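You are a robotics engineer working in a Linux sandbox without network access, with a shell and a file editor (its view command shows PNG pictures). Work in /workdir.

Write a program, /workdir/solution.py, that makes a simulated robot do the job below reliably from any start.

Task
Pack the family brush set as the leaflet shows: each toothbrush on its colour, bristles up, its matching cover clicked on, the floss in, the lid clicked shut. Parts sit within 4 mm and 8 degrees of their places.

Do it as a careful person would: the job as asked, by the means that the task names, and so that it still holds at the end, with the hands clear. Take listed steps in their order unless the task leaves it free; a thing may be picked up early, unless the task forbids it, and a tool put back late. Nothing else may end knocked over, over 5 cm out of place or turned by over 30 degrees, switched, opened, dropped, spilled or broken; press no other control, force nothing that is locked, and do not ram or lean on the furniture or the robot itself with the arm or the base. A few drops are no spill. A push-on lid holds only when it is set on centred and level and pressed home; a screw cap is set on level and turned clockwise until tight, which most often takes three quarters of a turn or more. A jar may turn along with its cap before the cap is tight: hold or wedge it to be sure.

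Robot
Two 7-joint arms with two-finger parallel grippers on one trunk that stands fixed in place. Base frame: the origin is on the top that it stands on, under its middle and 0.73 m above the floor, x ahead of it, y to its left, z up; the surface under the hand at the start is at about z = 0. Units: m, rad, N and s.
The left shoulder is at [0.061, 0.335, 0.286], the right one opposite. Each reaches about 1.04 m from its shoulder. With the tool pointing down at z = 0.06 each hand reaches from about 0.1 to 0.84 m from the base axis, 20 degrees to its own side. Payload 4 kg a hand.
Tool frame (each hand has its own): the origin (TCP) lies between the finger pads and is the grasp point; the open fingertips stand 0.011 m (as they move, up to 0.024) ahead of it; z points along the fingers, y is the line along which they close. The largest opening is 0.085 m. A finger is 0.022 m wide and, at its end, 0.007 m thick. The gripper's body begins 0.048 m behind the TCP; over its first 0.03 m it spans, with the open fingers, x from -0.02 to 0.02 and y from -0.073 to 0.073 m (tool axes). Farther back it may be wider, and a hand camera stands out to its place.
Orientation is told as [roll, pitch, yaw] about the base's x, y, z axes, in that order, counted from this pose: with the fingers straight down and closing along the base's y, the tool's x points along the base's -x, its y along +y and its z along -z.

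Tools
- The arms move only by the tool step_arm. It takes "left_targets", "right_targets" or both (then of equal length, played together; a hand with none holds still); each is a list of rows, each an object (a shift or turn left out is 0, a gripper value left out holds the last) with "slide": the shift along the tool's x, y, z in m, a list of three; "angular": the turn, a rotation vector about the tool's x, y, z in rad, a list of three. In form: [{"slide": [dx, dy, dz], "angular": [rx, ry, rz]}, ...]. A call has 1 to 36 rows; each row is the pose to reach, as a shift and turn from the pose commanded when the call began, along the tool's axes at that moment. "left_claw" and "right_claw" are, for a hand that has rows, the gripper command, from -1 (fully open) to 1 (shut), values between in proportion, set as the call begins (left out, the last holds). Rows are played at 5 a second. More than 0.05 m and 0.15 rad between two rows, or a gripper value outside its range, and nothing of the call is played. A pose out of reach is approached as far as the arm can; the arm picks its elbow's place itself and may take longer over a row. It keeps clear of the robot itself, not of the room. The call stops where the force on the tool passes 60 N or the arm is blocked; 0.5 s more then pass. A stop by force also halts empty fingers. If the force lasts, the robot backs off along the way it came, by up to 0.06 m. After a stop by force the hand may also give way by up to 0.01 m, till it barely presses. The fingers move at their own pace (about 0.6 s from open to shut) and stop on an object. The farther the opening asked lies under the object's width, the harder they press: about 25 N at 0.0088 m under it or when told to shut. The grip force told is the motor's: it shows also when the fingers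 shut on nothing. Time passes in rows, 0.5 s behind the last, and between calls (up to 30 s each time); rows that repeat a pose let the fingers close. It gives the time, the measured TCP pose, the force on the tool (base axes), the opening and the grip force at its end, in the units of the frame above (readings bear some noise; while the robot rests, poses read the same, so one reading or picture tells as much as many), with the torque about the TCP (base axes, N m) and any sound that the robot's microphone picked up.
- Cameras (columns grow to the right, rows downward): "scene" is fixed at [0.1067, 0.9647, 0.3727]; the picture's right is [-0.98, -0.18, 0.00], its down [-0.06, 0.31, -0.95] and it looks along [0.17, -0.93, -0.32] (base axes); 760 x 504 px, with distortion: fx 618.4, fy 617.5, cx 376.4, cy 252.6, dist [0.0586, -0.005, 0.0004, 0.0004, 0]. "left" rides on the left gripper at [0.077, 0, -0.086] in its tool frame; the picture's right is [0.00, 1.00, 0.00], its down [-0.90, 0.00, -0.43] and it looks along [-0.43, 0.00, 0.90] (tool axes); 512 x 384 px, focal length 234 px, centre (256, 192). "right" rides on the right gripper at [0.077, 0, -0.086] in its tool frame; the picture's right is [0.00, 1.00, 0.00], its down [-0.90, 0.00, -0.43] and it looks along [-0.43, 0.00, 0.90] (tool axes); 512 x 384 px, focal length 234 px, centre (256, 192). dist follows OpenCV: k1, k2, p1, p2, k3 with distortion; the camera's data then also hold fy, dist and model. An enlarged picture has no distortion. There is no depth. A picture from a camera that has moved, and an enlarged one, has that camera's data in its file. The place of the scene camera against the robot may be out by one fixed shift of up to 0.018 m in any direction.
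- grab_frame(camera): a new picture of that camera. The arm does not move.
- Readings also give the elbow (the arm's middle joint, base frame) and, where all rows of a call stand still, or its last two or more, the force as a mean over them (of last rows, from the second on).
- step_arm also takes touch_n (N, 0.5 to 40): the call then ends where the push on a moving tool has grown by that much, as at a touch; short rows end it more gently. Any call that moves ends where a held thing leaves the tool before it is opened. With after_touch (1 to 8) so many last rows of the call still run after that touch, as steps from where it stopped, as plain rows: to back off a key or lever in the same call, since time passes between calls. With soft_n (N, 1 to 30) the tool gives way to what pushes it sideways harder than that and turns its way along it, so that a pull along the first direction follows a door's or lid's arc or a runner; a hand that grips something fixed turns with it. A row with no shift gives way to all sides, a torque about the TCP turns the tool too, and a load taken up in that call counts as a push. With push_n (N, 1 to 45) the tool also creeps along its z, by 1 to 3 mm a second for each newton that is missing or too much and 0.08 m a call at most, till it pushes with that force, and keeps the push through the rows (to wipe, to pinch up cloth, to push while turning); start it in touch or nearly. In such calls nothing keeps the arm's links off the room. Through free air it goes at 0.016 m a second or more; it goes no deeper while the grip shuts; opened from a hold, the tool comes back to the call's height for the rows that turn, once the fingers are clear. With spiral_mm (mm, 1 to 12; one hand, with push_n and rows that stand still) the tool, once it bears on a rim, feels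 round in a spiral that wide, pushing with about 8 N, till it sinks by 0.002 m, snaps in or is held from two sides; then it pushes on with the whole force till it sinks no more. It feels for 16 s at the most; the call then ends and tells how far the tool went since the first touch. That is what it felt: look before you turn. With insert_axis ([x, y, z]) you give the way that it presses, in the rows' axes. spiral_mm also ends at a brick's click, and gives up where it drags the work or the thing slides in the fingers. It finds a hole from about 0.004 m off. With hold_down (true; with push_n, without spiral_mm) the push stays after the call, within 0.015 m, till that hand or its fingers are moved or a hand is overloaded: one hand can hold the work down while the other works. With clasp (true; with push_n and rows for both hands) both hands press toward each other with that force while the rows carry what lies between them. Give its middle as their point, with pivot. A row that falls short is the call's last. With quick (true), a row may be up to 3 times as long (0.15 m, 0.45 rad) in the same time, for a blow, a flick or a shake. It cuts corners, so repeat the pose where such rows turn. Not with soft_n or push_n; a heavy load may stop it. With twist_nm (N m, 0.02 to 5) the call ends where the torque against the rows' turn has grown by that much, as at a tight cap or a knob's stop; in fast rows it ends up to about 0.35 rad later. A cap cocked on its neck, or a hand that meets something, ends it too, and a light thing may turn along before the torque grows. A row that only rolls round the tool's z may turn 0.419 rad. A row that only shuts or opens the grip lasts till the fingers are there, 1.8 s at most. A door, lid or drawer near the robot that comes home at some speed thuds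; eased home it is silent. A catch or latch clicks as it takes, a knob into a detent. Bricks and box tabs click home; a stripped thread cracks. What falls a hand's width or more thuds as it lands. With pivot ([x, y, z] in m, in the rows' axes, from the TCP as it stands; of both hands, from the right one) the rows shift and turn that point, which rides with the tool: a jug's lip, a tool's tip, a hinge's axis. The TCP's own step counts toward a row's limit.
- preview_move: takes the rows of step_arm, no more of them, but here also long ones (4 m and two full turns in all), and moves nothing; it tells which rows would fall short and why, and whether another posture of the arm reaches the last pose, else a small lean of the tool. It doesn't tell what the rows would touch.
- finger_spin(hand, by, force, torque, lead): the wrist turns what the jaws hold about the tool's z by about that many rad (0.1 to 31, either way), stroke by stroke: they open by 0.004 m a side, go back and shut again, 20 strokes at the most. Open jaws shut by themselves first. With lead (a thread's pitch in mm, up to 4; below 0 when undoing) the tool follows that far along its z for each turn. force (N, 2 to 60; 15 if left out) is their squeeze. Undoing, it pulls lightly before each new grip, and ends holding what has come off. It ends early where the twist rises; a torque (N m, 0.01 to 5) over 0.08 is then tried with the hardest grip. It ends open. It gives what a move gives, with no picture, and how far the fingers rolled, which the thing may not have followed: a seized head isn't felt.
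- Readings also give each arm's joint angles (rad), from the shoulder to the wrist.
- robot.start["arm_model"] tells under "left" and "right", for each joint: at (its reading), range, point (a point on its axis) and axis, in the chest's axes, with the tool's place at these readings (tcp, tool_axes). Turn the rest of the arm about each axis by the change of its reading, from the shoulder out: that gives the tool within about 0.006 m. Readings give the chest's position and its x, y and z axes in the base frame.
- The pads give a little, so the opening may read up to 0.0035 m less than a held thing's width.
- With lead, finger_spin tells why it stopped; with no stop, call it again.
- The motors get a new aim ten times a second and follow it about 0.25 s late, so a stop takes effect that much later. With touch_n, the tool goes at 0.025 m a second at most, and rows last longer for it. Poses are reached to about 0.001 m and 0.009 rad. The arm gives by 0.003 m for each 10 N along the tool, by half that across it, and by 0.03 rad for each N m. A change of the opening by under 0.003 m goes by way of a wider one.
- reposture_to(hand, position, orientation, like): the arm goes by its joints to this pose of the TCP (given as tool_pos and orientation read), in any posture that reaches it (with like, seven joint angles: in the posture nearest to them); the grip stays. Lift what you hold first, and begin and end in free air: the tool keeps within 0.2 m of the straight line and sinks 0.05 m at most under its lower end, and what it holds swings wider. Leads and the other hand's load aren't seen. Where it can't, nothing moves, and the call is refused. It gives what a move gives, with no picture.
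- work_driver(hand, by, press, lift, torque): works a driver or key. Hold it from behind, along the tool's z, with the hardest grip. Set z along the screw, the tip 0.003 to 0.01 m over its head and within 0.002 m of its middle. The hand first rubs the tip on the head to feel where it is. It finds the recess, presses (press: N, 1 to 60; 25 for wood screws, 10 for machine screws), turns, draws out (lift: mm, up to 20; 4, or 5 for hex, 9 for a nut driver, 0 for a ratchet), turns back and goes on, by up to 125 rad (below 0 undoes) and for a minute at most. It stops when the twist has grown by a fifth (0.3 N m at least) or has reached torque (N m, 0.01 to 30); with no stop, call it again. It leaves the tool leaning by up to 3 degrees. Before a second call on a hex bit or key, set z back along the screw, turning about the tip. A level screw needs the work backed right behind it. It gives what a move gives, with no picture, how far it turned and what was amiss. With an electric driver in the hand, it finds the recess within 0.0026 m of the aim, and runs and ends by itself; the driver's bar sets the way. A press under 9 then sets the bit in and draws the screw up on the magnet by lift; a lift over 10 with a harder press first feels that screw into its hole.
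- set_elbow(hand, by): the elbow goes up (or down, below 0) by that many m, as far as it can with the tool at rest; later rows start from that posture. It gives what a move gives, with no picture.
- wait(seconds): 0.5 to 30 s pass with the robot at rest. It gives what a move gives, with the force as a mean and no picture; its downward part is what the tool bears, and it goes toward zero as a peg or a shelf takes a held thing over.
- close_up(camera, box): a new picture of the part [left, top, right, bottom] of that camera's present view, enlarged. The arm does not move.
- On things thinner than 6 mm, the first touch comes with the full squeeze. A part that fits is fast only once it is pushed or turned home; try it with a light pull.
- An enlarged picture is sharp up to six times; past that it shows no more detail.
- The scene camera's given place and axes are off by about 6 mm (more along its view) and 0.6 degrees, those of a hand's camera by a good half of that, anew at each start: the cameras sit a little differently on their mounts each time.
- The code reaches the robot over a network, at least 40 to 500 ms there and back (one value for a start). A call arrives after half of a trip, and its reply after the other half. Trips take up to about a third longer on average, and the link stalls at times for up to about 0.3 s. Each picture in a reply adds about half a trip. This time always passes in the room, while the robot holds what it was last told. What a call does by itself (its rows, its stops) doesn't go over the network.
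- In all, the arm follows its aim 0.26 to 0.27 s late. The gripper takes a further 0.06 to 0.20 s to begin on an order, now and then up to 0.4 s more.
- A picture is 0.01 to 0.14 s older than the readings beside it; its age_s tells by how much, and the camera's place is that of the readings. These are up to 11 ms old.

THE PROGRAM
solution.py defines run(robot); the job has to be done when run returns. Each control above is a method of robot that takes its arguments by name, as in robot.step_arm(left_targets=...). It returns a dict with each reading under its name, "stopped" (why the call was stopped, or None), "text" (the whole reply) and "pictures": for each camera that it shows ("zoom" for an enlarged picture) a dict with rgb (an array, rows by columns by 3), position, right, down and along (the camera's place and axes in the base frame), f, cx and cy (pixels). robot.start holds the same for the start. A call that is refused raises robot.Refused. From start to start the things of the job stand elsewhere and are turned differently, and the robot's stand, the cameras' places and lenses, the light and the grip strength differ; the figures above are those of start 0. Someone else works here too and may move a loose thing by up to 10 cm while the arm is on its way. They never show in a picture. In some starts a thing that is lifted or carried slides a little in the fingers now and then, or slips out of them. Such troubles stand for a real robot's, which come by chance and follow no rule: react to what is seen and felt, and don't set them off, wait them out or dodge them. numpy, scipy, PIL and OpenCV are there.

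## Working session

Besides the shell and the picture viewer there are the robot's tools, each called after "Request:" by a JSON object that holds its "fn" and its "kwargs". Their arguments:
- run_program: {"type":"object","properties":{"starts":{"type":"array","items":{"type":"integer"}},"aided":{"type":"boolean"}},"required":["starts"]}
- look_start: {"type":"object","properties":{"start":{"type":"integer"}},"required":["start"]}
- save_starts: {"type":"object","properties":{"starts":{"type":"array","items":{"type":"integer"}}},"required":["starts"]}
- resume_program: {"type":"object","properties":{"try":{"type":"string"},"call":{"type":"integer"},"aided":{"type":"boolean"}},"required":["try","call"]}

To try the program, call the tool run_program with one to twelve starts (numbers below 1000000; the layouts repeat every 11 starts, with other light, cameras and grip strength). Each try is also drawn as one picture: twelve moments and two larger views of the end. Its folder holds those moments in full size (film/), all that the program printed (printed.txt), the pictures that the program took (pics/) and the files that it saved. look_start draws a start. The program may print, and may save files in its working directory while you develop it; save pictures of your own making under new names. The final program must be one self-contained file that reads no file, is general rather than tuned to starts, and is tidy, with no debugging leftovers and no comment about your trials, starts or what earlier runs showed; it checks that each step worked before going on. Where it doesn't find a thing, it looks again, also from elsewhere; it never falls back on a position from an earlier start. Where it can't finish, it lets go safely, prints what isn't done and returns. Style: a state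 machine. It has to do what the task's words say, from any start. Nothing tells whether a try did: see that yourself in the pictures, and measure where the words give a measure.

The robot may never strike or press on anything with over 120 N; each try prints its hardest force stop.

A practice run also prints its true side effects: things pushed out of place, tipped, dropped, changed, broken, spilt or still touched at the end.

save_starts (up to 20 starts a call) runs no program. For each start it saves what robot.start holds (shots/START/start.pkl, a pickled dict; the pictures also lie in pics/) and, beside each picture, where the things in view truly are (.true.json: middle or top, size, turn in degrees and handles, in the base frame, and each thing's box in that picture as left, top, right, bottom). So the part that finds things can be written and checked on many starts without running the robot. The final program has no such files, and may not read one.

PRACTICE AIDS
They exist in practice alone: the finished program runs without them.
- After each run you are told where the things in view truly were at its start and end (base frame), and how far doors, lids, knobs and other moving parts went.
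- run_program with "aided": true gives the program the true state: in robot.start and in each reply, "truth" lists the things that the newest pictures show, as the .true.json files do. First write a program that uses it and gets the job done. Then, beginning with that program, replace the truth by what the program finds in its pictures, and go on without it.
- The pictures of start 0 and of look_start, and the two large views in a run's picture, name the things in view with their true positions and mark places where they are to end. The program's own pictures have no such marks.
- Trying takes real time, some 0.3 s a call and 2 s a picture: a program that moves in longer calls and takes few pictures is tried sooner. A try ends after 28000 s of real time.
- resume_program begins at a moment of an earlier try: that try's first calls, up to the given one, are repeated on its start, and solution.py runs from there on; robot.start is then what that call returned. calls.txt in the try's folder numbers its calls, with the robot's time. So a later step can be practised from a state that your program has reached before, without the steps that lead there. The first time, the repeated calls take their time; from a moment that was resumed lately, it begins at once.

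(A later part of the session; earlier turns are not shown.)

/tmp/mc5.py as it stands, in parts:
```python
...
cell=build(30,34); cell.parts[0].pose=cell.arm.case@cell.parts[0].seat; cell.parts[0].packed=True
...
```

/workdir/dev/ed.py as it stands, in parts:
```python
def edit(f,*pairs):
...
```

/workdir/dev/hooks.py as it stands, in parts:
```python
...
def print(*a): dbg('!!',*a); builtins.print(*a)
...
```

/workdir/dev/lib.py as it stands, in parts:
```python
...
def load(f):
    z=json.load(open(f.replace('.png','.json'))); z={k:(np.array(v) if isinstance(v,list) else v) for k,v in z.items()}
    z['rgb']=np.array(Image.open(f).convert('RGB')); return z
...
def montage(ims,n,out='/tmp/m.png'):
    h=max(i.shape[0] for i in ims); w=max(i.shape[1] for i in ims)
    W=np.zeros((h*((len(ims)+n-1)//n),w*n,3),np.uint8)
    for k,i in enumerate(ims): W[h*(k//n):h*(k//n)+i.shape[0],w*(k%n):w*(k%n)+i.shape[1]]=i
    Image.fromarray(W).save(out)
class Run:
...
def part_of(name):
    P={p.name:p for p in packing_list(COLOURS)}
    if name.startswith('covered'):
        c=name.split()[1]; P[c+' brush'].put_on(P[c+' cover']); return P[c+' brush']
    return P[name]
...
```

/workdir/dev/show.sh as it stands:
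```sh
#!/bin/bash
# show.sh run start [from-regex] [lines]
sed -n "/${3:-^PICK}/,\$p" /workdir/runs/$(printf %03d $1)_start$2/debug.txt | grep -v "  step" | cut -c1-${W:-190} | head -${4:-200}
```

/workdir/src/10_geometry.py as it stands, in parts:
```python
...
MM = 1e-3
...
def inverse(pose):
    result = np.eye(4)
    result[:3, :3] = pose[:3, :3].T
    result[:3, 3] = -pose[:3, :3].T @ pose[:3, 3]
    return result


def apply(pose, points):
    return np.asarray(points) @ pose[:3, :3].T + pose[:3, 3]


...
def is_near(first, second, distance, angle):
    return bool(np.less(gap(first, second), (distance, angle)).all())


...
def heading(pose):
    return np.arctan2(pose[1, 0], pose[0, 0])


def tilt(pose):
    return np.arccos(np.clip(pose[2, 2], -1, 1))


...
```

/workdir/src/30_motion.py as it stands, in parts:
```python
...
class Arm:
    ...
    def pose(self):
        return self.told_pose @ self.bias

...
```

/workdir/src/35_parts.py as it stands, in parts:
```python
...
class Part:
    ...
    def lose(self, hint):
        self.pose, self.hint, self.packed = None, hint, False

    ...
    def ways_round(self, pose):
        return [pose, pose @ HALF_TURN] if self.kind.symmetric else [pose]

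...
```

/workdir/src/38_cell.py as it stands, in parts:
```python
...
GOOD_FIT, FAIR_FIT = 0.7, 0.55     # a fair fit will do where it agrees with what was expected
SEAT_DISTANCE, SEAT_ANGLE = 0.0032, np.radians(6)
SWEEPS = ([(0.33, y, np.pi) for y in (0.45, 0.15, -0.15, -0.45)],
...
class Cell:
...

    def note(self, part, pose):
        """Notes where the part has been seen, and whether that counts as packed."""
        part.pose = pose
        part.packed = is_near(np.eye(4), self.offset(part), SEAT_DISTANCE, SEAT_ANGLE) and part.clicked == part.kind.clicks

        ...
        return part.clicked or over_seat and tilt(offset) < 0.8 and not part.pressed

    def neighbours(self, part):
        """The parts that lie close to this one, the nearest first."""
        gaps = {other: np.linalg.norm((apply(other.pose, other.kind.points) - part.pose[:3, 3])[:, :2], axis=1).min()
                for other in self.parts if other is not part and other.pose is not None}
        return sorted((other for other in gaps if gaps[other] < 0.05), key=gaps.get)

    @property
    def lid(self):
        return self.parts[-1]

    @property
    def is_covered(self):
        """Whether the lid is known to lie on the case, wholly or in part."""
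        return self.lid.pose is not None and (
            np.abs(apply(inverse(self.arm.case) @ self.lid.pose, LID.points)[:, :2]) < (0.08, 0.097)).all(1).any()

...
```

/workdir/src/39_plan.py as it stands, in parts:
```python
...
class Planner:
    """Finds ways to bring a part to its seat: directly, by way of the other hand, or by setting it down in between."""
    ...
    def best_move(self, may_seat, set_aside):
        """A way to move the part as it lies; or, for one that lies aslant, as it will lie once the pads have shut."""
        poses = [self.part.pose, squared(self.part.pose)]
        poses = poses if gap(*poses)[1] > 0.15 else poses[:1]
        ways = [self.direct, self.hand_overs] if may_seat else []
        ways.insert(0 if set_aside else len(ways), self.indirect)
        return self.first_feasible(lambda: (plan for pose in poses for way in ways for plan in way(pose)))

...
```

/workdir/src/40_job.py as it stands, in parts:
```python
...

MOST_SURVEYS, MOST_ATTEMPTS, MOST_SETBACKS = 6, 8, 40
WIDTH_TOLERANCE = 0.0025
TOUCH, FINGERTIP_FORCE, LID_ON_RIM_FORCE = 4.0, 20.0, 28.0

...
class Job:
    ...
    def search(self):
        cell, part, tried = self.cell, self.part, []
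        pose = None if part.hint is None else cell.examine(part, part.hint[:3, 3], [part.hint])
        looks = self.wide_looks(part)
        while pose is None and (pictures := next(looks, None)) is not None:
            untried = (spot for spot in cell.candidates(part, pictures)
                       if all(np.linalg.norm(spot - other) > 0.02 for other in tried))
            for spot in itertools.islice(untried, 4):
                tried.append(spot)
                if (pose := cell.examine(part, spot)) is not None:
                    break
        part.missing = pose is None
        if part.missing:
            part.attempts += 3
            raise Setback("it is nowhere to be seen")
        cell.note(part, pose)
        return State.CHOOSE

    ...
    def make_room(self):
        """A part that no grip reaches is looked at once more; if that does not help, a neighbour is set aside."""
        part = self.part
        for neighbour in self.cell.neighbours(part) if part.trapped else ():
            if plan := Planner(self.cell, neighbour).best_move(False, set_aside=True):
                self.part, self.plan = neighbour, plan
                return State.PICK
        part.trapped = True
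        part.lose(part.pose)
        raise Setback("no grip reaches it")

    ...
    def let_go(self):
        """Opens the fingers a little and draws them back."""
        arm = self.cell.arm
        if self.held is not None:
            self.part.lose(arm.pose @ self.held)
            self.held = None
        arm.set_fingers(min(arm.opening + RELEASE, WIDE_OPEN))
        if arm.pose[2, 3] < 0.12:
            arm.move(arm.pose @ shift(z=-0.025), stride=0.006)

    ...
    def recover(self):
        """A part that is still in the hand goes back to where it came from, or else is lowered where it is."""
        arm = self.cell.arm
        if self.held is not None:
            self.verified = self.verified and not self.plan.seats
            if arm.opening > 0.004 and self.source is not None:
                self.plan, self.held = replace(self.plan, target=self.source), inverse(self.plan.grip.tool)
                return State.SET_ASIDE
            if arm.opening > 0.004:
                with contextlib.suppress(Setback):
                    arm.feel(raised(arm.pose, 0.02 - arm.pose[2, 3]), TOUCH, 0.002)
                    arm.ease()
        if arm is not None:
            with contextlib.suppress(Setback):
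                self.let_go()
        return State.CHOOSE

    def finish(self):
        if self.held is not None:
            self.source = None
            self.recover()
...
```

```bash
cd /workdir && W=220 dev/show.sh 35 55 'PICK pink cover' 130
```

```text
PICK pink cover call 429 t 506
   pick pink cover pics [83] [-0.4 -0.2 -0.2] rot [-0.  -0.   0.1] share 1.00/114  bias [-0.1  1.1  0.3]
SET_ASIDE pink cover call 437 t 520
SEARCH pink cover call 442 t 528
   examine pink cover pics [84, 85, 86] [371.8  10.8  16.5] yaw -0.2 tilt 0.0 share 0.97/348 
   plan left cost 0.0 grip [ 0.   0.  25.1] z [0.0, 0.0, -1.0] x [-0.0, -1.0, 0.0] w 36 open 52 SEAT (2 calls)
PICK pink cover call 454 t 534
   pick pink cover pics [87] [-0.1  0.1 -0. ] rot [ 0. -0.  0.] share 1.00/111  bias [-1.3  0.5 -0.2]
SEAT pink cover call 463 t 546
!! Could not put it in its place and press it home (pink cover): stopped in row 14 (left hand): the held thing left the tool; the commanded pose is now the measured one
RECOVER pink cover call 465 t 550
VERIFY pink cover call 467 t 553
   verify pink brush pics [88, 89, 90] seat[-0.1  0.3 -0.6] rot [0.  0.  0.1] share 0.84/471 
SEARCH pink cover call 478 t 562
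   examine pink cover pics [91, 92, 93] [294.3  82.9  29.2] yaw 89.4 tilt 90.0 share 0.93/188 
   no plan 0 calls
MAKE_ROOM pink cover call 488 t 569
!! Could not make room for the hand (pink cover): no grip reaches it
RECOVER pink cover call 488 t 569
SEARCH pink cover call 490 t 574
   examine pink cover pics [94, 95, 96] [294.2  82.9  29. ] yaw 89.2 tilt 89.7 share 0.91/190 
   no plan 0 calls
MAKE_ROOM pink cover call 500 t 579
   plan left cost 1.2 grip [ 5.  0. 20.] z [0.0, 0.0, -1.0] x [-1.0, 0.0, 0.0] w 12 open 28 to [330.   10.8  16.3] yaw 0.0 tilt 0.0 (2 calls)
PICK pink brush call 502 t 579
   pick pink brush pics [97] [-0.   0.2  0. ] rot [-0.  -0.   0.1] share 0.82/199  bias [-1.1  0.6  0.1]
SET_ASIDE pink brush call 510 t 596
SEARCH pink brush call 515 t 606
   examine pink brush pics [98, 99, 100] [330.9  10.8  16. ] yaw -0.4 tilt 0.0 share 0.94/823 
   plan right cost 4.9 grip [ 0.  23.6  6. ] z [-0.0, -1.0, -0.0] x [-0.0, -0.0, 1.0] w 36 open 52 to [410.1  90.7  21.2] yaw 180.0 tilt 28.0 (5 calls)
PICK pink cover call 531 t 626
   pick pink cover pics [101] [0.1 0.  1.4] rot [-0.2  0.6  0. ] share 1.00/83  bias [-0.1  0.   0.2]
SET_ASIDE pink cover call 539 t 640
SEARCH pink cover call 544 t 650
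   examine pink cover pics [102, 103, 104] [410.3  84.1  15.4] yaw 3.1 tilt 2.5 share 0.96/344 
   plan left cost 0.9 grip [ 5.  0. 20.] z [0.0, 0.0, -1.0] x [-1.0, 0.0, 0.0] w 12 open 28 SEAT (4 calls)
PICK pink brush call 559 t 667
   unwind left [-0.534, 0.258, 0.749, 1.573, -0.18, 1.375, 0.202] [-1.087, 0.229, 0.028, 1.555, -0.005, 1.36, 0.016] 4
   pick pink brush pics [105] [-0.2  0.  -0. ] rot [-0.  0.  0.] share 0.91/330  bias [ 0.   0.9 -0. ]
SEAT pink brush call 572 t 688
   in hand: chosen [-0.6  0.1  0.2] rot [-0.   0.1  0. ] ['0.88', '0.87', '0.87', '0.87'] slid [-0.6  0.   0.5] rot [-0.   0.3 -0. ] pic 106 est [307.1 169.7  56.3] yaw 89.9 tilt 0.1 
VERIFY pink brush call 586 t 708
   verify pink brush pics [107, 108, 109] seat[-0.8  0.3  1.1] rot [ 0.  -0.   0.2] share 0.83/455 
   plan left cost 0.5 grip [-0.  -4.5 26.8] z [0.0, 0.2, -0.98] x [-0.0, -0.98, -0.2] w 36 open 52 SEAT (2 calls)
PICK pink cover call 598 t 714
   pick pink cover pics [110] [-0.8  1.9  0.1] rot [-0.   0.  -0.3] share 1.00/113  bias [-1.   0.7  0. ]
SEAT pink cover call 606 t 726
!! Could not put it in its place and press it home (pink cover): stopped in row 13 (left hand): the held thing left the tool; the commanded pose is now the measured one
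RECOVER pink cover call 608 t 729
VERIFY pink cover call 610 t 732
   verify pink brush pics [111, 112, 113] seat[-0.7  0.3 -0.1] rot [0.  0.  0.3] share 0.80/470 
SEARCH pink cover call 622 t 744
   examine pink cover pics [114, 115, 116] seat[ 2.8 13.5 -4.1] rot [-92.8  -0.6   0.7] share 0.96/142 
   no plan 0 calls
MAKE_ROOM pink cover call 632 t 750
!! Could not make room for the hand (pink cover): no grip reaches it
RECOVER pink cover call 632 t 750
SEARCH pink cover call 634 t 755
   examine pink cover pics [117, 118, 119] seat[ 2.8 13.1 -3.9] rot [-95.8  -0.7   1.4] share 0.91/183 
   no plan 0 calls
MAKE_ROOM pink cover call 644 t 760
   plan left cost 1.4 grip [16.  0. 20.] z [0.0, 0.0, -1.0] x [-1.0, 0.0, 0.0] w 12 open 28 to [330.   10.8  16.3] yaw 180.0 tilt 0.0 (2 calls)
PICK pink brush call 646 t 760
   pick pink brush pics [120] [ 0.3  0.3 -0. ] rot [-0. -0. -0.] share 0.74/240  bias [-1.4  0.6  0.3]
SET_ASIDE pink brush call 654 t 777
FINISH pink brush call 659 t 787
   unwind right [-0.538, 0.269, 0.745, 1.562, 2.958, -1.386, -2.948] [-1.08, 0.229, 0.035, 1.553, -0.005, 1.363, 0.005] 12
!! Not packed: pink brush, pink cover, blue cover, floss, lid.
calls 667 pics 121 clock 808.3 real 979
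```

```bash
cd /workdir && grep -v "  step" runs/035_start57/debug.txt | grep -E "calibrated|green|VERIFY|verify" | cut -c1-200
```

```text
  calibrated right 7 [-1.8 -0.4 -1.6] [-3.   1.1 -9.4] [275.3 -30.4   0.3] yaw -0.1 tilt 0.0 0.989
  calibrated left 7 [3.2 1.5 5.4] [-0.8 -0.1  2.4] [275.6 -29.5   0.6] yaw -0.0 tilt 0.0 0.987
SEARCH green brush call 94 t 131
   examine green brush pics [21, 22, 23] [215.3 229.3  25.4] yaw 90.0 tilt 0.0 share 0.92/919 
SEARCH green cover call 134 t 171
   examine green cover pics [33, 34, 35] [456.3  48.2  14.4] yaw 146.8 tilt 24.8 share 0.98/350 
VERIFY orange brush call 218 t 279
   verify orange brush pics [50, 51, 52] seat[-1.9 -0.3  0.2] rot [0. 0. 0.] share 0.85/435 
PICK green brush call 230 t 285
   pick green brush pics [53] [-1.6  0.5  0. ] rot [ 0.  0. -0.] share 0.88/245  bias [-0.6  0.3 -0.1]
SEAT green brush call 240 t 298
VERIFY green brush call 254 t 315
   verify green brush pics [55, 56, 57] seat[-0.2  0.4 -0.6] rot [-0.   0.  -0.1] share 0.89/457 
   verify orange brush pics [55, 56, 57] seat[-2.   0.8  0.1] rot [ 0.   0.  -0.1] share 0.85/430 
VERIFY pink brush call 292 t 359
   verify pink brush pics [60, 61, 62] seat[-1.7  0.4  0.2] rot [0.  0.  0.1] share 0.84/527 
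   verify orange brush pics [60, 61, 62] seat[-2.   1.2  0.2] rot [0.  0.  0.2] share 0.89/557 
VERIFY blue brush call 335 t 413
   verify blue brush pics [65, 66, 67] seat[ 0.1 -0.7  0.4] rot [-0.   0.  -0.1] share 0.87/479 
   verify orange brush pics [65, 66, 67] seat[-2.1 -0.  -0.1] rot [0. 0. 0.] share 0.80/476 
VERIFY orange cover call 371 t 448
   verify pink brush pics [71, 72, 73] seat[-2.5 -0.   0.4] rot [0. 0. 0.] share 0.86/700 
   verify covered orange brush pics [71, 72, 73] seat[-0.4 -0.1 -0. ] rot [ 0.   0.  -0.5] share 0.89/575 
PICK green cover call 383 t 454
   pick green cover pics [74] [-0.3  1.  -0.1] rot [-0.1 -0.  -0.2] share 0.97/106  bias [-0.   0.   0.2]
SET_ASIDE green cover call 392 t 470
SEARCH green cover call 397 t 481
   examine green cover pics [75, 76, 77] [410.1   8.9  15.9] yaw 0.3 tilt 0.0 share 0.95/348 
PICK green cover call 409 t 487
   pick green cover pics [78] [-0.1  0.1 -0. ] rot [0. 0. 0.] share 1.00/112  bias [-0.2  0.1  0.6]
SEAT green cover call 417 t 500
   look_at_brush green brush pics [79] [0.1 0.2 0. ] rot [-0.   0.   0.1] share 0.89/157 
VERIFY green cover call 433 t 520
   verify pink brush pics [81, 82, 83] seat[-2.2  0.7  0.6] rot [ 0.  0. -0.] share 0.86/709 
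   verify covered green brush pics [81, 82, 83] seat[-0.9  0.8 -0.4] rot [ 0.  -0.  -0.6] share 0.94/593 
VERIFY pink cover call 479 t 574
   verify covered pink brush pics [87, 88, 89] seat[-2.7  0.4  0.1] rot [ 0.  0. -0.] share 0.93/428 
   verify covered green brush pics [87, 88, 89] seat[-1.6  1.5 -0.6] rot [ 0.   0.  -0.6] share 0.87/474 
VERIFY blue cover call 543 t 643
   verify blue cover pics [97, 98, 99] seat[0.2 0.8 1.8] rot [ 0.  -0.   0.3] share 0.92/131 
   verify blue brush pics [97, 98, 99] seat[-0.5  1.1 -0.4] rot [-0.  -0.   0.3] share 0.98/328 
VERIFY covered orange brush call 570 t 668
   verify covered orange brush pics [100, 101, 102] seat[-1.1  1.5 -0.3] rot [ 6.9  0.4 -0.8] share 0.93/408 
PRESS covered green brush call 590 t 681
VERIFY covered green brush call 608 t 703
   verify covered green brush pics [106, 107, 108] seat[-2.6  1.5 -0.4] rot [ 0.   0.  -0.8] share 0.90/404 
VERIFY covered pink brush call 636 t 728
   verify covered pink brush pics [109, 110, 111] seat[-3.1  1.   0.3] rot [-0.   0.  -0.8] share 0.93/380 
   verify covered green brush pics [109, 110, 111] seat[-2.4  1.2 -0.6] rot [ 0.   0.  -0.7] share 0.88/402 
VERIFY covered pink brush call 682 t 770
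   verify covered pink brush pics [117, 118, 119] seat[0.5 0.2 0.9] rot [-0.   0.  -0.3] share 0.93/381 
   verify covered green brush pics [117, 118, 119] seat[-2.2  0.5 -0.4] rot [-0.   0.  -0.9] share 0.87/379 
VERIFY blue cover call 706 t 792
   verify covered blue brush pics [120, 121, 122] seat[-1.1  0.7  1.2] rot [-0.   0.   0.1] share 0.89/418 
   verify covered green brush pics [120, 121, 122] seat[-2.2  0.5 -0.3] rot [-0.   0.  -0.8] share 0.88/378 
VERIFY floss call 746 t 840
   verify floss pics [125, 126, 127] seat[ 0.7 -1.2 -1.3] rot [-0.   0.  -0.2] share 0.94/215 
   verify covered green brush pics [125, 126, 127] seat[-2.8  0.9 -0.3] rot [ 0.   0.  -0.5] share 0.96/436 
```

```bash
cd /workdir && grep -E "floss" runs/035_start59/debug.txt | cut -c1-160; sed -n '/^PICK pink brush call 262/,/^RECOVER/p' runs/035_start59/debug.txt | cut -c1-160; ls runs/035_start59/pics | awk -F_ '$1>150 && $1<285' | grep png | tr '\n' ' '; cat /tmp/mm.py; cat start0/pics/000_scene.json | head -c 1200; ls start0/pics shots | head -30
```

```text
SEARCH floss call 167 t 252
   examine floss pics [42, 43, 44] [411.7 321.3  18.6] yaw -20.7 tilt 0.0 share 0.91/626 
!! Not packed: pink brush, blue brush, orange cover, green cover, pink cover, blue cover, floss, lid.
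PICK pink brush call 262 t 388
   pick pink brush pics [58] [0.1 0.2 0. ] rot [0. 0. 0.] share 0.92/315  bias [ 0.2  1.1 -0.2]
      step feel [364.7 333.7  43.9]
      step 269 [365.1 333.4  51.7] F [-0.2  0.6  2. ] w 28.6 stopped in row 7 (left hand):  
!! Could not take it (pink brush): the fingers met something
RECOVER pink brush call 269 t 403
153_zoom.png 158_zoom.png 161_zoom.png 164_zoom.png 169_zoom.png 172_zoom.png 175_zoom.png 180_zoom.png 183_zoom.png 186_zoom.png 190_zoom.png 194_zoom.png 197_zoom.png 201_zoom.png 205_zoom.png 208_zoom.png 212_zoom.png 215_zoom.png 219_zoom.png 224_zoom.png 233_zoom.png 248_zoom.png 251_zoom.png 254_zoom.png 264_zoom.png 273_zoom.png import sys,glob,cv2,numpy as np
d=sys.argv[1]; names=sys.argv[2:]
ims=[cv2.resize(cv2.imread(f'{d}/pics/{n}'),(640,480)) for n in names]
while len(ims)%2: ims.append(np.zeros_like(ims[0]))
cv2.imwrite('/tmp/m.png',np.vstack([np.hstack(ims[i:i+2]) for i in range(0,len(ims),2)]))
{"position": [0.1067, 0.9647, 0.3727], "right": [-0.9832, -0.1826, 0.0], "down": [-0.0581, 0.3127, -0.9481], "along": [0.1731, -0.9321, -0.3181], "f": 618.4, "cx": 376.4, "cy": 252.6, "fy": 617.5, "dist": [0.0586, -0.005, 0.0004, 0.0004, 0], "model": "radial", "age_s": 0.016}shots:
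0
1
10
2
3
4
5
6
7
8
9

start0/pics:
000_left.json
000_left.png
000_right.json
000_right.png
000_scene.json
000_scene.png
```

```bash
cd /workdir && cat py; cat dev/lib.py | head -60; cat dev/inject_drop.py; ls dev
```

```text
#!/bin/bash
PYTHONPATH=/workdir/dev:/workdir:$PYTHONPATH exec python3 "$@"
import glob,json,pickle,time,sys
from PIL import Image
for _f in sorted(glob.glob('/workdir/src/[1-4]*.py')): exec(compile(open(_f).read(),_f,'exec'))
np.set_printoptions(linewidth=200,suppress=True,precision=2)
class FakeArm:
    def __init__(s,mount=None,opening=.085,name='x',gains=np.ones(3)): s.gains=gains; s.mount=np.eye(4) if mount is None else mount; s.opening=opening; s.name=name
def load(f):
    z=json.load(open(f.replace('.png','.json'))); z={k:(np.array(v) if isinstance(v,list) else v) for k,v in z.items()}
    z['rgb']=np.array(Image.open(f).convert('RGB')); return z
def mnt(m): return nudged(np.eye(4),np.array(m)*1e-3)
def pp(P): return f"{P[:3,3]*1e3} yaw {np.degrees(heading(P)):.1f} tilt {np.degrees(tilt(P)):.1f}"
def overlay(p,shape,pose,k=1,reach=1.5):
    im=cv2.resize(np.clip(p.rgb,0,255).astype(np.uint8),None,fx=k,fy=k,interpolation=cv2.INTER_CUBIC)
    m=cv2.resize((p.tops>=1).astype(np.uint8),None,fx=k,fy=k,interpolation=0)
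    cv2.drawContours(im,cv2.findContours(m,cv2.RETR_LIST,1)[0],-1,(255,255,0),1)
    if shape is None: return im
    e=Edges(p,shape,pose,reach*MM); pts,n,t=p.outline(shape,pose,max(1.2*MM/e.pixel,3))
    f=lambda q: tuple(np.round((q+.5)*k-.5).astype(int).tolist())
    for q in p.project(apply(pose,pts)): cv2.circle(im,f(q),1,(255,0,0),-1)
    for q,r in zip(p.project(apply(pose,e.points)),e.misses(pose)): cv2.circle(im,f(q),1,(0,255,255) if abs(r)<.7*MM else (255,255,0),-1)
    return im
def montage(ims,n,out='/tmp/m.png'):
    h=max(i.shape[0] for i in ims); w=max(i.shape[1] for i in ims)
    W=np.zeros((h*((len(ims)+n-1)//n),w*n,3),np.uint8)
    for k,i in enumerate(ims): W[h*(k//n):h*(k//n)+i.shape[0],w*(k%n):w*(k%n)+i.shape[1]]=i
    Image.fromarray(W).save(out)
class Run:
    def __init__(s,n,st=''):
        s.dir=glob.glob(f'/workdir/runs/{n:03d}_start{st if st!="" else "*"}')[0]; s.d=pickle.load(open(s.dir+'/log.pkl','rb'))
        s.files=[f for f in sorted(glob.glob(s.dir+'/pics/*.png'),key=lambda f:int(f.split('/')[-1].split('_')[0])) if '/000_' not in f]
        s.log=s.d['log']
    def pic(s,k,scenery=True):
        m=s.d['pics'][k]; mount=m['mount'] if not np.allclose(m['mount'],np.eye(4)) else s.d['mounts'][m['arm']]
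        p=Picture(load(s.files[k]),FakeArm(mount,m['opening'],m['arm'],s.d['gains'][m['arm']]),[Piece(a,'ink' if b=='dark' else b) for a,b in m['scenery']] if scenery else ()); p.no=k; p.truth=m['truth']; return p
PARTS={p.name:p for p in packing_list(COLOURS)}
PAINT=dict(orange=(255,128,0),green=(0,255,0),pink=(255,0,200),blue=(0,80,255),white=(255,255,255),maroon=(130,0,0),dark=(0,60,60),ink=(0,255,255))
def labels(p,tints=('maroon','white','orange','green','pink','blue')):
    im=(p.rgb.mean(2,keepdims=True)*np.ones(3)*.35).astype(np.uint8)
    for t in tints: im[p.likeness(t)>.5]=PAINT[t]
    return im
def part_of(name):
    P={p.name:p for p in packing_list(COLOURS)}
    if name.startswith('covered'):
        c=name.split()[1]; P[c+' brush'].put_on(P[c+' cover']); return P[c+' brush']
    return P[name]
def true_of(pics,name):
    name=name.replace('covered ',''); key={'floss':'floss dispenser','lid':'brush case lid'}.get(name,name.replace('brush','toothbrush').replace('cover','head cover'))
    for p in pics:
        for t in p.truth or []:
            if t['name']==key: return t

# ---- practice drops of our own making
RNG=np.random.default_rng(); DROPPED=[]; _fo=Arm.follow; CARRY=[False]; TIMES=1; LATE=0
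_ca=Job.carry
def carry(self,pose):
    CARRY[0]=DROPPED.count(self.part.name)<TIMES and any(o in self.part.name for o in DROP) and RNG.random()<CHANCE
    try: _ca(self,pose)
    finally: CARRY[0]=False
Job.carry=carry
def follow(self,rows,opening=None):
    if CARRY[0] and len(rows)>3:
        CARRY[0]=False; DROPPED.append(JOB[0].part.name); k=RNG.integers(1,len(rows))
        over=[i for i,r in enumerate(rows) if i and (np.abs(apply(inverse(self.case)@r@JOB[0].held,np.zeros(3))[:2])<(.1,.115)).all()]
        if over and RNG.random()<LATE: k=RNG.choice(over)
        _fo(self,rows[:k]); dbg('   INJECTED DROP at row',k,'of',len(rows),pp(self.pose@JOB[0].held)); self.play(self.way(rows[k:k+3],.025),min(self.opening+.02,.085))
        self.set_fingers(0.0)
        raise Setback('the held thing left the tool (injected)')
    return _fo(self,rows,opening)
Arm.follow=follow
base.py
ed.py
exp.py
exp2.py
geo.py
hooks.py
inject_drop.py
inject_lid.py
inject_trap.py
inject_weak.py
kin.py
lib.py
mont.py
only.py
show.sh
```

```bash
cd /workdir && python3 /tmp/mm.py runs/035_start59 169_zoom.png 264_zoom.png 273_zoom.png 233_zoom.png
```

```text
(no output)
```

View /tmp/m.png

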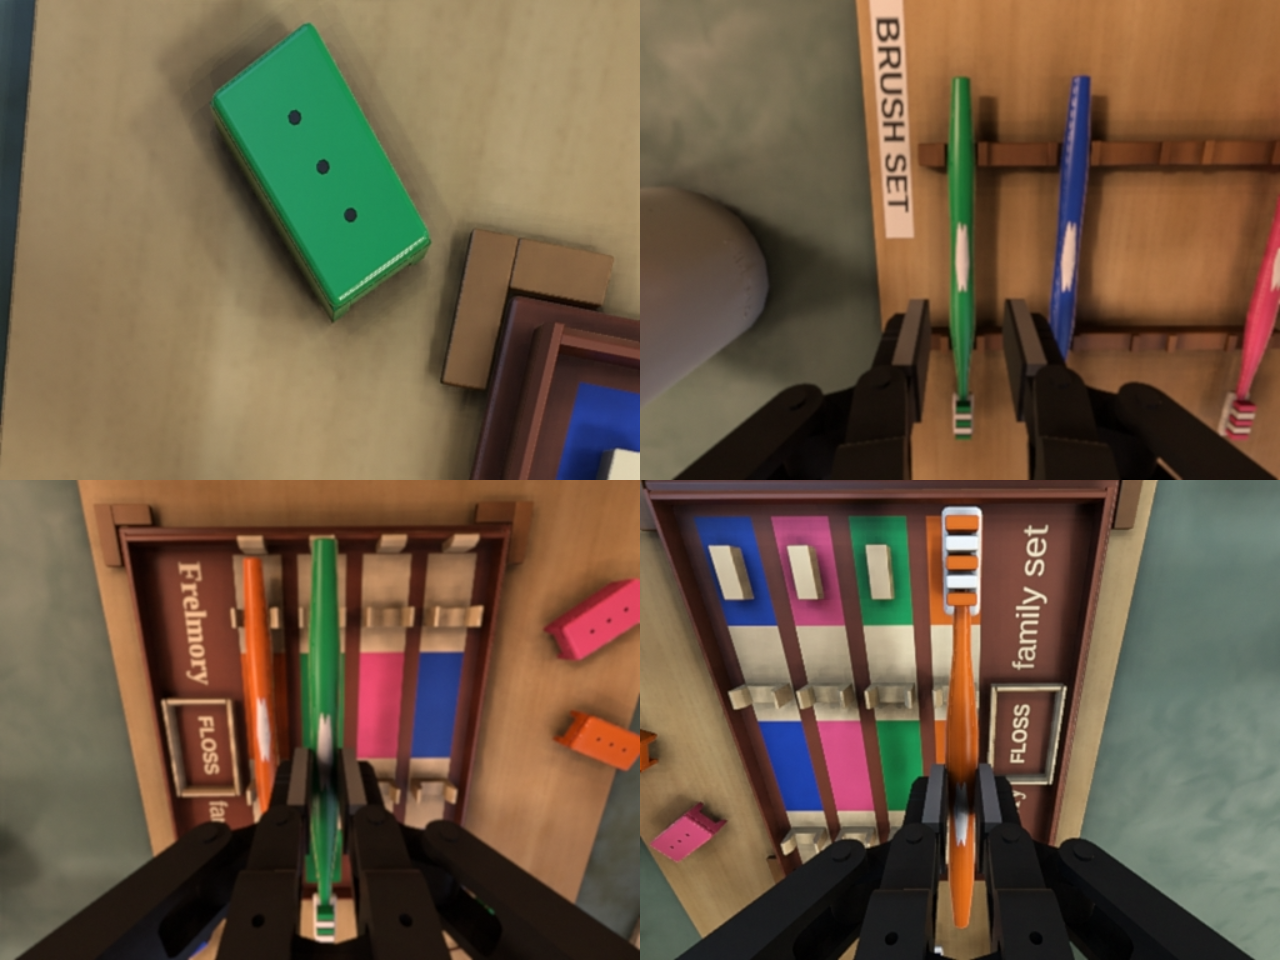

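```bash
cd /workdir && cat > /tmp/v.py <<'E'
from lib import *
r=Run(35,59)
montage([cv2.resize(load(r.files[k])['rgb'],(640,480)) for k in (43,58,60,86)],2)
E
./py /tmp/v.py
```

```text
(no output)
```

View /tmp/m.png

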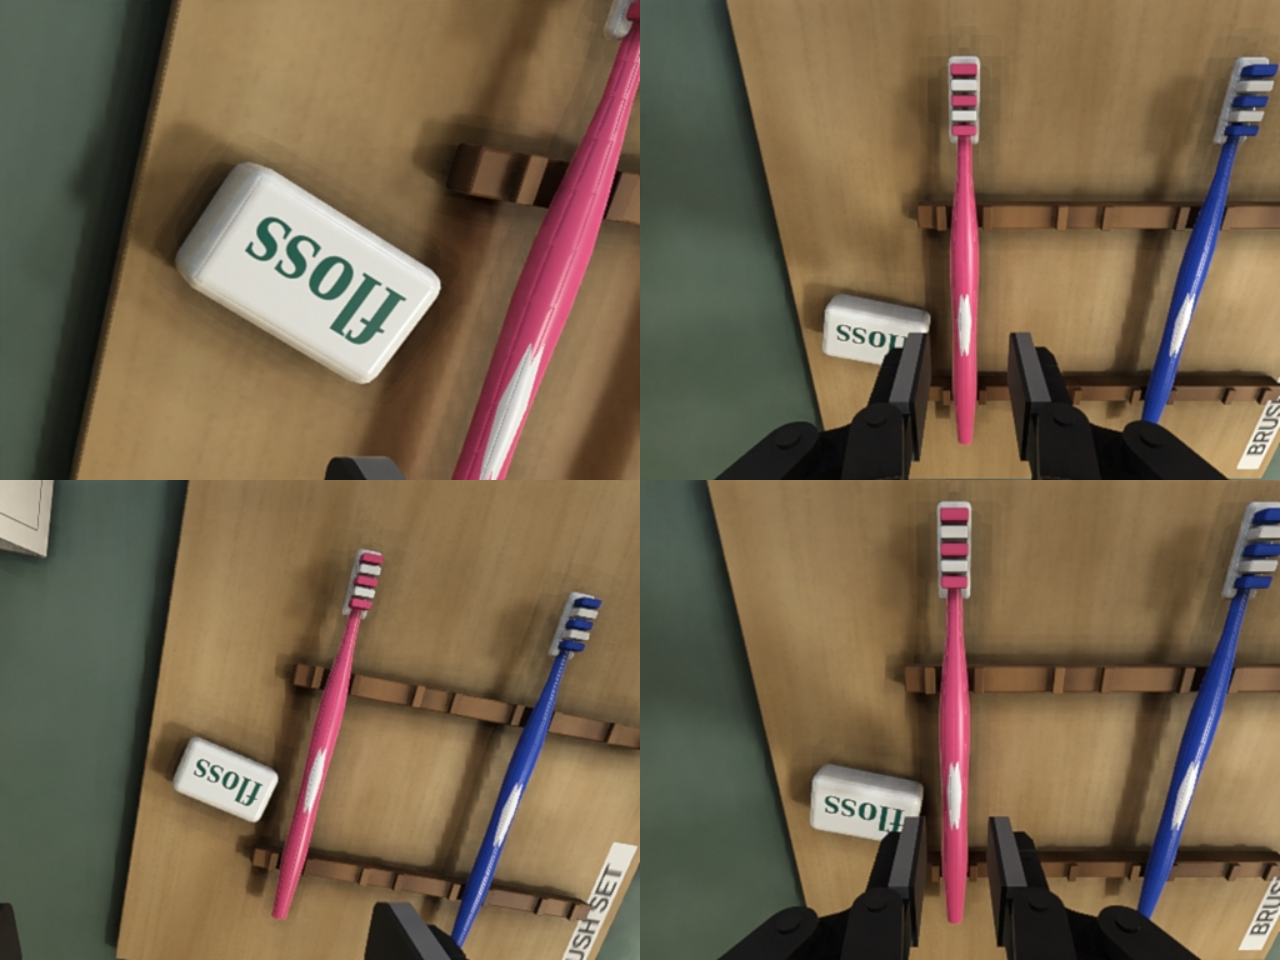

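```bash
cd /workdir && cat > /tmp/acc.py <<'E'
from lib import *
rows=[]
for d in sorted(glob.glob('/workdir/runs/03[23]_start*')):
    D=pickle.load(open(d+'/log.pkl','rb')); pics=D['pics']; case=None
    for l in D['log']:
        if l['what']!='verify': continue
        if l['name']=='case': case=l; continue
        if 'brush' not in l['name'] and l['name']!='floss': continue
        key=l['name'].replace('covered ','').replace('brush','toothbrush').replace('floss','floss dispenser')
        t=next((t for k in l['pics'] for t in pics[k]['truth'] or [] if t['name']==key),None)
        if not t or l['share']<.7 or case is None or case['pics']!=l['pics']: continue
        cal=case['guesses'][0]; tc=np.round(cal[:3,3]/.005)*.005; tc[2]=0
        true=np.array(t['centre'])-tc
        a=(inverse(cal)@l['pose'])[:3,3]; b=(inverse(case['pose'])@l['pose'])[:3,3]
        rows.append((l['name'].split()[0] if l['name'][0] in 'cf' else 'brush',*(a-true)*1e3,*(b-true)*1e3,*(true*1e3)))
for k in ('brush','covered','floss'):
    A=np.array([r[1:] for r in rows if r[0]==k]); print(k,len(A))
    print('  calibrated case: mean',A[:,:3].mean(0),'sd',A[:,:3].std(0),'max',np.abs(A[:,:3]).max(0))
    print('  same pictures  : mean',A[:,3:6].mean(0),'sd',A[:,3:6].std(0),'max',np.abs(A[:,3:6]).max(0))
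    print('  true y mean',A[:,7].mean(),'sd',A[:,7].std())
E
./py /tmp/acc.py; python3 -c "
import json;d=json.load(open('/workdir/shots/0/pics/000_scene.true.json'))
print(json.dumps(d)[:2500])"
```

```text
brush 330
  calibrated case: mean [-0.39 -0.24 -0.56] sd [0.32 0.3  0.36] max [1.14 1.38 1.91]
  same pictures  : mean [-0.43 -0.25 -0.5 ] sd [0.52 0.37 0.31] max [1.65 1.3  1.92]
  true y mean -0.7212121212121221 sd 0.7554880324173268
covered 305
  calibrated case: mean [-0.37 -0.14 -0.68] sd [0.33 0.36 0.32] max [1.14 1.08 1.9 ]
  same pictures  : mean [-0.22 -0.14 -0.62] sd [0.54 0.48 0.29] max [1.77 1.58 1.72]
  true y mean -0.36721311475409996 sd 1.1493007584051367
floss 19
  calibrated case: mean [-0.52  0.12 -0.67] sd [0.78 0.42 0.27] max [3.33 0.78 1.21]
  same pictures  : mean [-0.12  0.33 -0.62] sd [0.8  0.44 0.23] max [2.54 1.49 1.11]
  true y mean -0.2105263157894748 sd 0.6942582083301527
{"time_s": 0.0, "things": [{"name": "blue toothbrush", "centre": [0.265, 0.429, 0.026], "size": [0.181, 0.012, 0.011], "yaw": -90.0, "tilt": 0, "foot_top_z": [0.02, 0.031], "box": [283, 350, 340, 452]}, {"name": "pink toothbrush", "centre": [0.365, 0.429, 0.026], "size": [0.181, 0.012, 0.011], "yaw": -90.0, "tilt": 0, "foot_top_z": [0.02, 0.031], "box": [178, 343, 259, 441]}, {"name": "green toothbrush", "centre": [0.215, 0.429, 0.026], "size": [0.181, 0.012, 0.011], "yaw": -90.0, "tilt": 0, "foot_top_z": [0.02, 0.031], "box": [337, 354, 383, 458]}, {"name": "orange toothbrush", "centre": [0.315, 0.429, 0.026], "size": [0.181, 0.012, 0.011], "yaw": -90.0, "tilt": 0, "foot_top_z": [0.02, 0.031], "box": [230, 347, 299, 447]}, {"name": "floss dispenser", "centre": [0.433, 0.367, 0.019], "size": [0.048, 0.028, 0.018], "yaw": -70.0, "tilt": 0, "foot_top_z": [0.01, 0.028], "box":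 [176, 343, 206, 375]}, {"name": "blue head cover", "centre": [0.149, 0.122, 0.01], "size": [0.036, 0.019, 0.013], "yaw": 140.0, "tilt": 90, "foot_top_z": [0.0, 0.019], "box": [437, 292, 461, 313]}, {"name": "pink head cover", "centre": [0.456, 0.17, 0.015], "size": [0.036, 0.019, 0.013], "yaw": 127.0, "tilt": 27, "foot_top_z": [0.0, 0.029], "box": [229, 289, 250, 305]}, {"name": "green head cover", "centre": [0.417, 0.235, 0.017], "size": [0.036, 0.019, 0.013], "yaw": 87.0, "tilt": 0, "foot_top_z": [0.01, 0.024], "box": [235, 305, 259, 326]}, {"name": "orange head cover", "centre": [0.164, 0.023, 0.015], "size": [0.036, 0.019, 0.013], "yaw": 177.0, "tilt": 28, "foot_top_z": [0.0, 0.029], "box": [432, 265, 456, 285]}, {"name": "brush case lid", "centre": [0.345, -0.161, 0.032], "size": [0.209, 0.175, 0.043], "yaw": 28.0, "tilt": 0, "foot_top_z": [0.01, 0.053], "box": [297, 210, 425, 257]}, {"name": "brush case", "centre": [0.275, 0.17, 0.019], "size": [0.212, 0.178, 0.018], "yaw": -90.0, "tilt": 0, "foot_top_z": [0.01, 0.028], "box": [275, 272, 428, 345]}, {"name": "brush set board", "centre": [0.31, 0.17, 0.012], "size": [0.8, 0.28, 0.023], "yaw": -90.0, "tilt": 0, "foot_top_z": [0.0, 0.023], "box": [64, 226, 452, 511]}, {"name": "brush set leaflet", "centre": [0.606, 0.216, 0.133], "size": [0.42, 0.193, 0.265], "yaw": -87.0, "tilt": 0, "foot_top_z": [0.0, 0.265], "box": [-13, 108, 242, 392]}]}
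```

View /workdir/start0/pics/000_right.png

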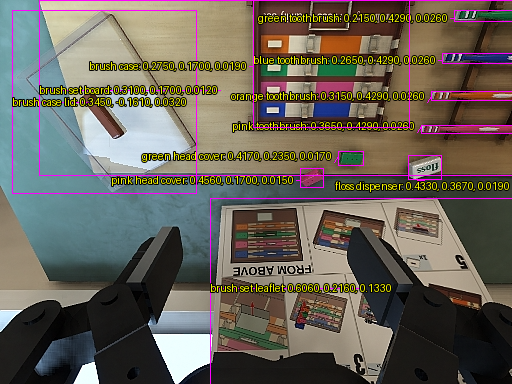

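```bash
cd /workdir && cat > /tmp/acc2.py <<'E'
from lib import *
import collections
R=collections.defaultdict(list); W=[]
for d in sorted(glob.glob('/workdir/runs/03[235]_start*')):
    D=pickle.load(open(d+'/log.pkl','rb')); pics=D['pics']; worst=collections.defaultdict(float)
    for l in D['log']:
        if l['what'] not in('verify','examine') or l['name']=='case' or l['share']<.55: continue
        part=part_of(l['name']); case=D['cases'][pics[l['pics'][0]]['arm']]
        if part.brush: continue
        off=min((inverse(s)@l['pose'] for s in part.ways_round(case@part.seat)),key=lambda o:abs(heading(o)))
        if np.linalg.norm(off[:3,3])>.006: continue
        m=np.outer((0,part.kind.top[0]*MM),X); sh=np.linalg.norm((apply(off,m)-m)[:,:2],axis=1).max()*1e3
        k=l['name'].split()[0] if l['name'][0] in 'cfl' else 'brush'
        R[k].append((sh,abs(off[2,3])*1e3)); worst[l['name']]=max(worst[l['name']],sh)
    W+=[(n.split()[0] if n[0] in 'cfl' else 'brush',v) for n,v in worst.items()]
for k,A in R.items():
    A=np.array(A); w=np.array([v for n,v in W if n==k])
    print(k,len(A),'shift pct50/90/99/max',np.percentile(A[:,0],[50,90,99,100]),'z',np.percentile(A[:,1],[50,90,100]),'parts',len(w),'ever >2.4/2.6/2.8/3.2',[(w>t).sum() for t in (2.4,2.6,2.8,3.2)])
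E
./py /tmp/acc2.py
```

```text
brush 548 shift pct50/90/99/max [0.99 1.7  2.32 2.51] z [0.25 0.63 1.41] parts 122 ever >2.4/2.6/2.8/3.2 [np.int64(2), np.int64(0), np.int64(0), np.int64(0)]
covered 482 shift pct50/90/99/max [1.2  2.36 3.51 5.03] z [0.26 0.61 1.4 ] parts 118 ever >2.4/2.6/2.8/3.2 [np.int64(18), np.int64(10), np.int64(9), np.int64(6)]
floss 34 shift pct50/90/99/max [0.94 2.57 3.05 3.09] z [0.22 0.57 1.35] parts 29 ever >2.4/2.6/2.8/3.2 [np.int64(4), np.int64(4), np.int64(3), np.int64(0)]
lid 29 shift pct50/90/99/max [1.02 1.31 1.42 1.43] z [0.83 1.26 1.4 ] parts 29 ever >2.4/2.6/2.8/3.2 [np.int64(0), np.int64(0), np.int64(0), np.int64(0)]
```

```bash
cd /workdir && cat > /tmp/e2.py <<'E'
from ed import edit
edit('src/38_cell.py',
("SEAT_DISTANCE, SEAT_ANGLE = 0.0032, np.radians(6)","SEAT_SHIFT, SEAT_DISTANCE, SEAT_ANGLE = 0.0026, 0.0032, np.radians(6)"),
(("    def note(self, part, pose):","    @property\n    def lid(self):"),
'''    def is_over_seat(self, part):
        """Whether the part lies in its place as seen from above, and so does a cover that is on it."""
        offset, marks = self.offset(part), np.outer((0, part.kind.top[0] * MM), X)
        shifts = np.linalg.norm((apply(offset, marks) - marks)[:, :2], axis=1)
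        return shifts.max() < SEAT_SHIFT and abs(heading(offset)) < SEAT_ANGLE

    def note(self, part, pose):
        """Notes where the part has been seen, and whether that counts as packed."""
        part.pose = pose
        part.packed = (self.is_over_seat(part) and is_near(np.eye(4), self.offset(part), SEAT_DISTANCE, SEAT_ANGLE)
                       and part.clicked == part.kind.clicks)

    def needs_only_a_push(self, part):
        return part.clicked or self.is_over_seat(part) and tilt(self.offset(part)) < 0.8 and not part.pressed

    def parts_near(self, spot, distance):
        """The parts that are known to lie close to the spot, the nearest first."""
        gaps = {part: np.linalg.norm((apply(part.pose, part.kind.points) - spot)[:, :2], axis=1).min()
                for part in self.parts if part.pose is not None}
        return sorted((part for part in gaps if gaps[part] < distance), key=gaps.get)

'''))
edit('src/40_job.py',
("MOST_SURVEYS, MOST_ATTEMPTS, MOST_SETBACKS = 6, 8, 40\nWIDTH_TOLERANCE = 0.0025\n","MOST_SURVEYS, MOST_ATTEMPTS, MOST_SETBACKS = 6, 20, 60\nWIDTH_TOLERANCE, NEAR_THE_TABLE = 0.0025, 0.12\n"),
("part.attempts += 3","part.attempts += MOST_ATTEMPTS // 4"),
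("""        for neighbour in self.cell.neighbours(part) if part.trapped else ():
            if plan := Planner(self.cell, neighbour).best_move(False, set_aside=True):
""","""        for neighbour in self.cell.parts_near(part.pose[:3, 3], 0.05) if part.trapped else ():
            if neighbour is not part and (plan := Planner(self.cell, neighbour).best_move(False, set_aside=True)):
"""),
("        if arm.pose[2, 3] < 0.12:","        if arm.pose[2, 3] < NEAR_THE_TABLE:"),
("""        if arm is not None:
            with contextlib.suppress(Setback):
                self.let_go()
""","""        if arm is not None:
            # Loose parts may have been moved under the hand, or by it, so they are looked at again.
            for part in self.cell.parts_near(arm.pose[:3, 3], 0.13) if arm.pose[2, 3] < NEAR_THE_TABLE else ():
                if not part.packed:
                    part.lose(part.pose)
            with contextlib.suppress(Setback):
                self.let_go()
"""))
E
cat dev/ed.py; ./py /tmp/e2.py && ./build && diff -r src keep/src_d | head -120; cat /tmp/mc5.py
```

```text
def edit(f,*pairs):
    f='/workdir/'+f; s=open(f).read()
    for a,b in pairs:
        if isinstance(a,tuple):
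            i=s.index(a[0]); j=s.index(a[1],i) if a[1] else len(s); s=s[:i]+b+s[j:]
        else:
            assert a in s,(f,a); s=s.replace(a,b)
    open(f,'w').write(s)
diff -r src/30_motion.py keep/src_d/30_motion.py
77d76
<         self.dead_ends = []     # poses of the tool to which no way was found
140,142d138
< 
<     def shuns(self, tool):
<         return any(is_near(tool, dead_end, 0.05, 0.5) for dead_end in self.dead_ends)
diff -r src/38_cell.py keep/src_d/38_cell.py
7c7
< SEAT_SHIFT, SEAT_DISTANCE, SEAT_ANGLE = 0.0026, 0.0032, np.radians(6)
---
> SEAT_DISTANCE, SEAT_ANGLE = 0.0032, np.radians(6)
91d90
<         arm.dead_ends.append(goal)
115c114
<                 if np.isfinite(cost) and not any(map(arm.shuns, tools)):
---
>                 if np.isfinite(cost):
203,208d201
<     def is_over_seat(self, part):
<         """Whether the part lies in its place as seen from above, and so does a cover that is on it."""
<         offset, marks = self.offset(part), np.outer((0, part.kind.top[0] * MM), X)
<         shifts = np.linalg.norm((apply(offset, marks) - marks)[:, :2], axis=1)
<         return shifts.max() < SEAT_SHIFT and abs(heading(offset)) < SEAT_ANGLE
< 
212,213c205
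<         part.packed = (self.is_over_seat(part) and is_near(np.eye(4), self.offset(part), SEAT_DISTANCE, SEAT_ANGLE)
<                        and part.clicked == part.kind.clicks)
---
>         part.packed = is_near(np.eye(4), self.offset(part), SEAT_DISTANCE, SEAT_ANGLE) and part.clicked == part.kind.clicks
216,222c208,216
<         return part.clicked or self.is_over_seat(part) and tilt(self.offset(part)) < 0.8 and not part.pressed
< 
<     def parts_near(self, spot, distance):
<         """The parts that are known to lie close to the spot, the nearest first."""
<         gaps = {part: np.linalg.norm((apply(part.pose, part.kind.points) - spot)[:, :2], axis=1).min()
<                 for part in self.parts if part.pose is not None}
<         return sorted((part for part in gaps if gaps[part] < distance), key=gaps.get)
---
>         offset = self.offset(part)
>         over_seat = np.linalg.norm(offset[:2, 3]) < SEAT_DISTANCE and abs(heading(offset)) < SEAT_ANGLE
>         return part.clicked or over_seat and tilt(offset) < 0.8 and not part.pressed
> 
>     def neighbours(self, part):
>         """The parts that lie close to this one, the nearest first."""
>         gaps = {other: np.linalg.norm((apply(other.pose, other.kind.points) - part.pose[:3, 3])[:, :2], axis=1).min()
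>                 for other in self.parts if other is not part and other.pose is not None}
>         return sorted((other for other in gaps if gaps[other] < 0.05), key=gaps.get)
diff -r src/40_job.py keep/src_d/40_job.py
3,4c3,4
< MOST_SURVEYS, MOST_ATTEMPTS, MOST_SETBACKS = 6, 20, 60
< WIDTH_TOLERANCE, NEAR_THE_TABLE = 0.0025, 0.12
---
> MOST_SURVEYS, MOST_ATTEMPTS, MOST_SETBACKS = 6, 8, 40
> WIDTH_TOLERANCE = 0.0025
122c122
<             part.attempts += MOST_ATTEMPTS // 4
---
>             part.attempts += 3
138,139c138,139
<         for neighbour in self.cell.parts_near(part.pose[:3, 3], 0.05) if part.trapped else ():
<             if neighbour is not part and (plan := Planner(self.cell, neighbour).best_move(False, set_aside=True)):
---
>         for neighbour in self.cell.neighbours(part) if part.trapped else ():
>             if plan := Planner(self.cell, neighbour).best_move(False, set_aside=True):
205c205
<         if arm.pose[2, 3] < NEAR_THE_TABLE:
---
>         if arm.pose[2, 3] < 0.12:
332,335d331
<             # Loose parts may have been moved under the hand, or by it, so they are looked at again.
<             for part in self.cell.parts_near(arm.pose[:3, 3], 0.13) if arm.pose[2, 3] < NEAR_THE_TABLE else ():
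<                 if not part.packed:
<                     part.lose(part.pose)
exec(open('/tmp/mc.py').read().split("if __name__")[0])
Cell.can_reach=lambda *a: True
def job2(st,seed):
    rng=np.random.default_rng(seed); cell=build(28,st); k=int(rng.integers(0,4)); part=cell.parts[k]
    for p in cell.parts[:k]: p.pose=cell.arm.case@p.seat; p.packed=True
    case=cell.arm.case
    solids=[apply(case,s) for s in FIXTURES+[p.points for p in cell.case_shape]]+[apply(p.pose,pc.points) for p in cell.parts[:k] for pc in p.shape]
    rel=Relief(solids,0)
    pts=np.concatenate([np.r_[pc.points,*( (1-s)*pc.points[:12]+s*pc.points[12:24] for s in np.arange(.1,1,.1))] if len(pc.points)==24 else pc.points for pc in part.shape])
    def height(P): 
        q=apply(P,pts); return P[2,3]+(rel.height[rel.cells(q)]-q[:,2]).max()
    P=case@shift(rng.normal()*.02,rng.normal()*.025,0)@part.seat@turn(rng.normal()*.15*Z)@turn(rng.choice([0,0,1,2,3])*np.pi/2*X)
    h=height(P)
    for i in range(800):
        s=np.r_[rng.normal(size=2)*.0003,0]; Q=placed(P@turn(rng.normal(size=3)*(.05,.008,.003)),P[:3,3]+s); g=height(Q)
        if g<h-1e-5: P,h=Q,g
    part.pose=placed(P,(*P[:2,3],h)); D=inverse(case@part.seat)@part.pose; where=pp(D)+f' xz {D[2,0]:.2f} yz {D[2,1]:.2f}'; t=time.time()
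    plan=Planner(cell,part).best_move(True,False)
    print(st,seed,part.name,where,'NONE' if plan is None else f'{plan.cost:.1f} x {plan.grip.tool[0,3]*1e3:.0f} w {plan.grip.width*1e3:.0f} seats {plan.seats} ho {plan.onward is not None}',round(time.time()-t,1),flush=True)
cell=build(30,34); cell.parts[0].pose=cell.arm.case@cell.parts[0].seat; cell.parts[0].packed=True
part=cell.parts[1]; part.pose=shift(.2678,.2082,.0335)@turn(np.radians(90.2)*Z)
plan=Planner(cell,part).best_move(True,False); print('34:',plan and (plan.cost,pp(plan.grip.tool),plan.seats,plan.opening))
for i in range(int(sys.argv[1]),int(sys.argv[2])): job2((23,26,27,28,29,30)[i%6],i)
```

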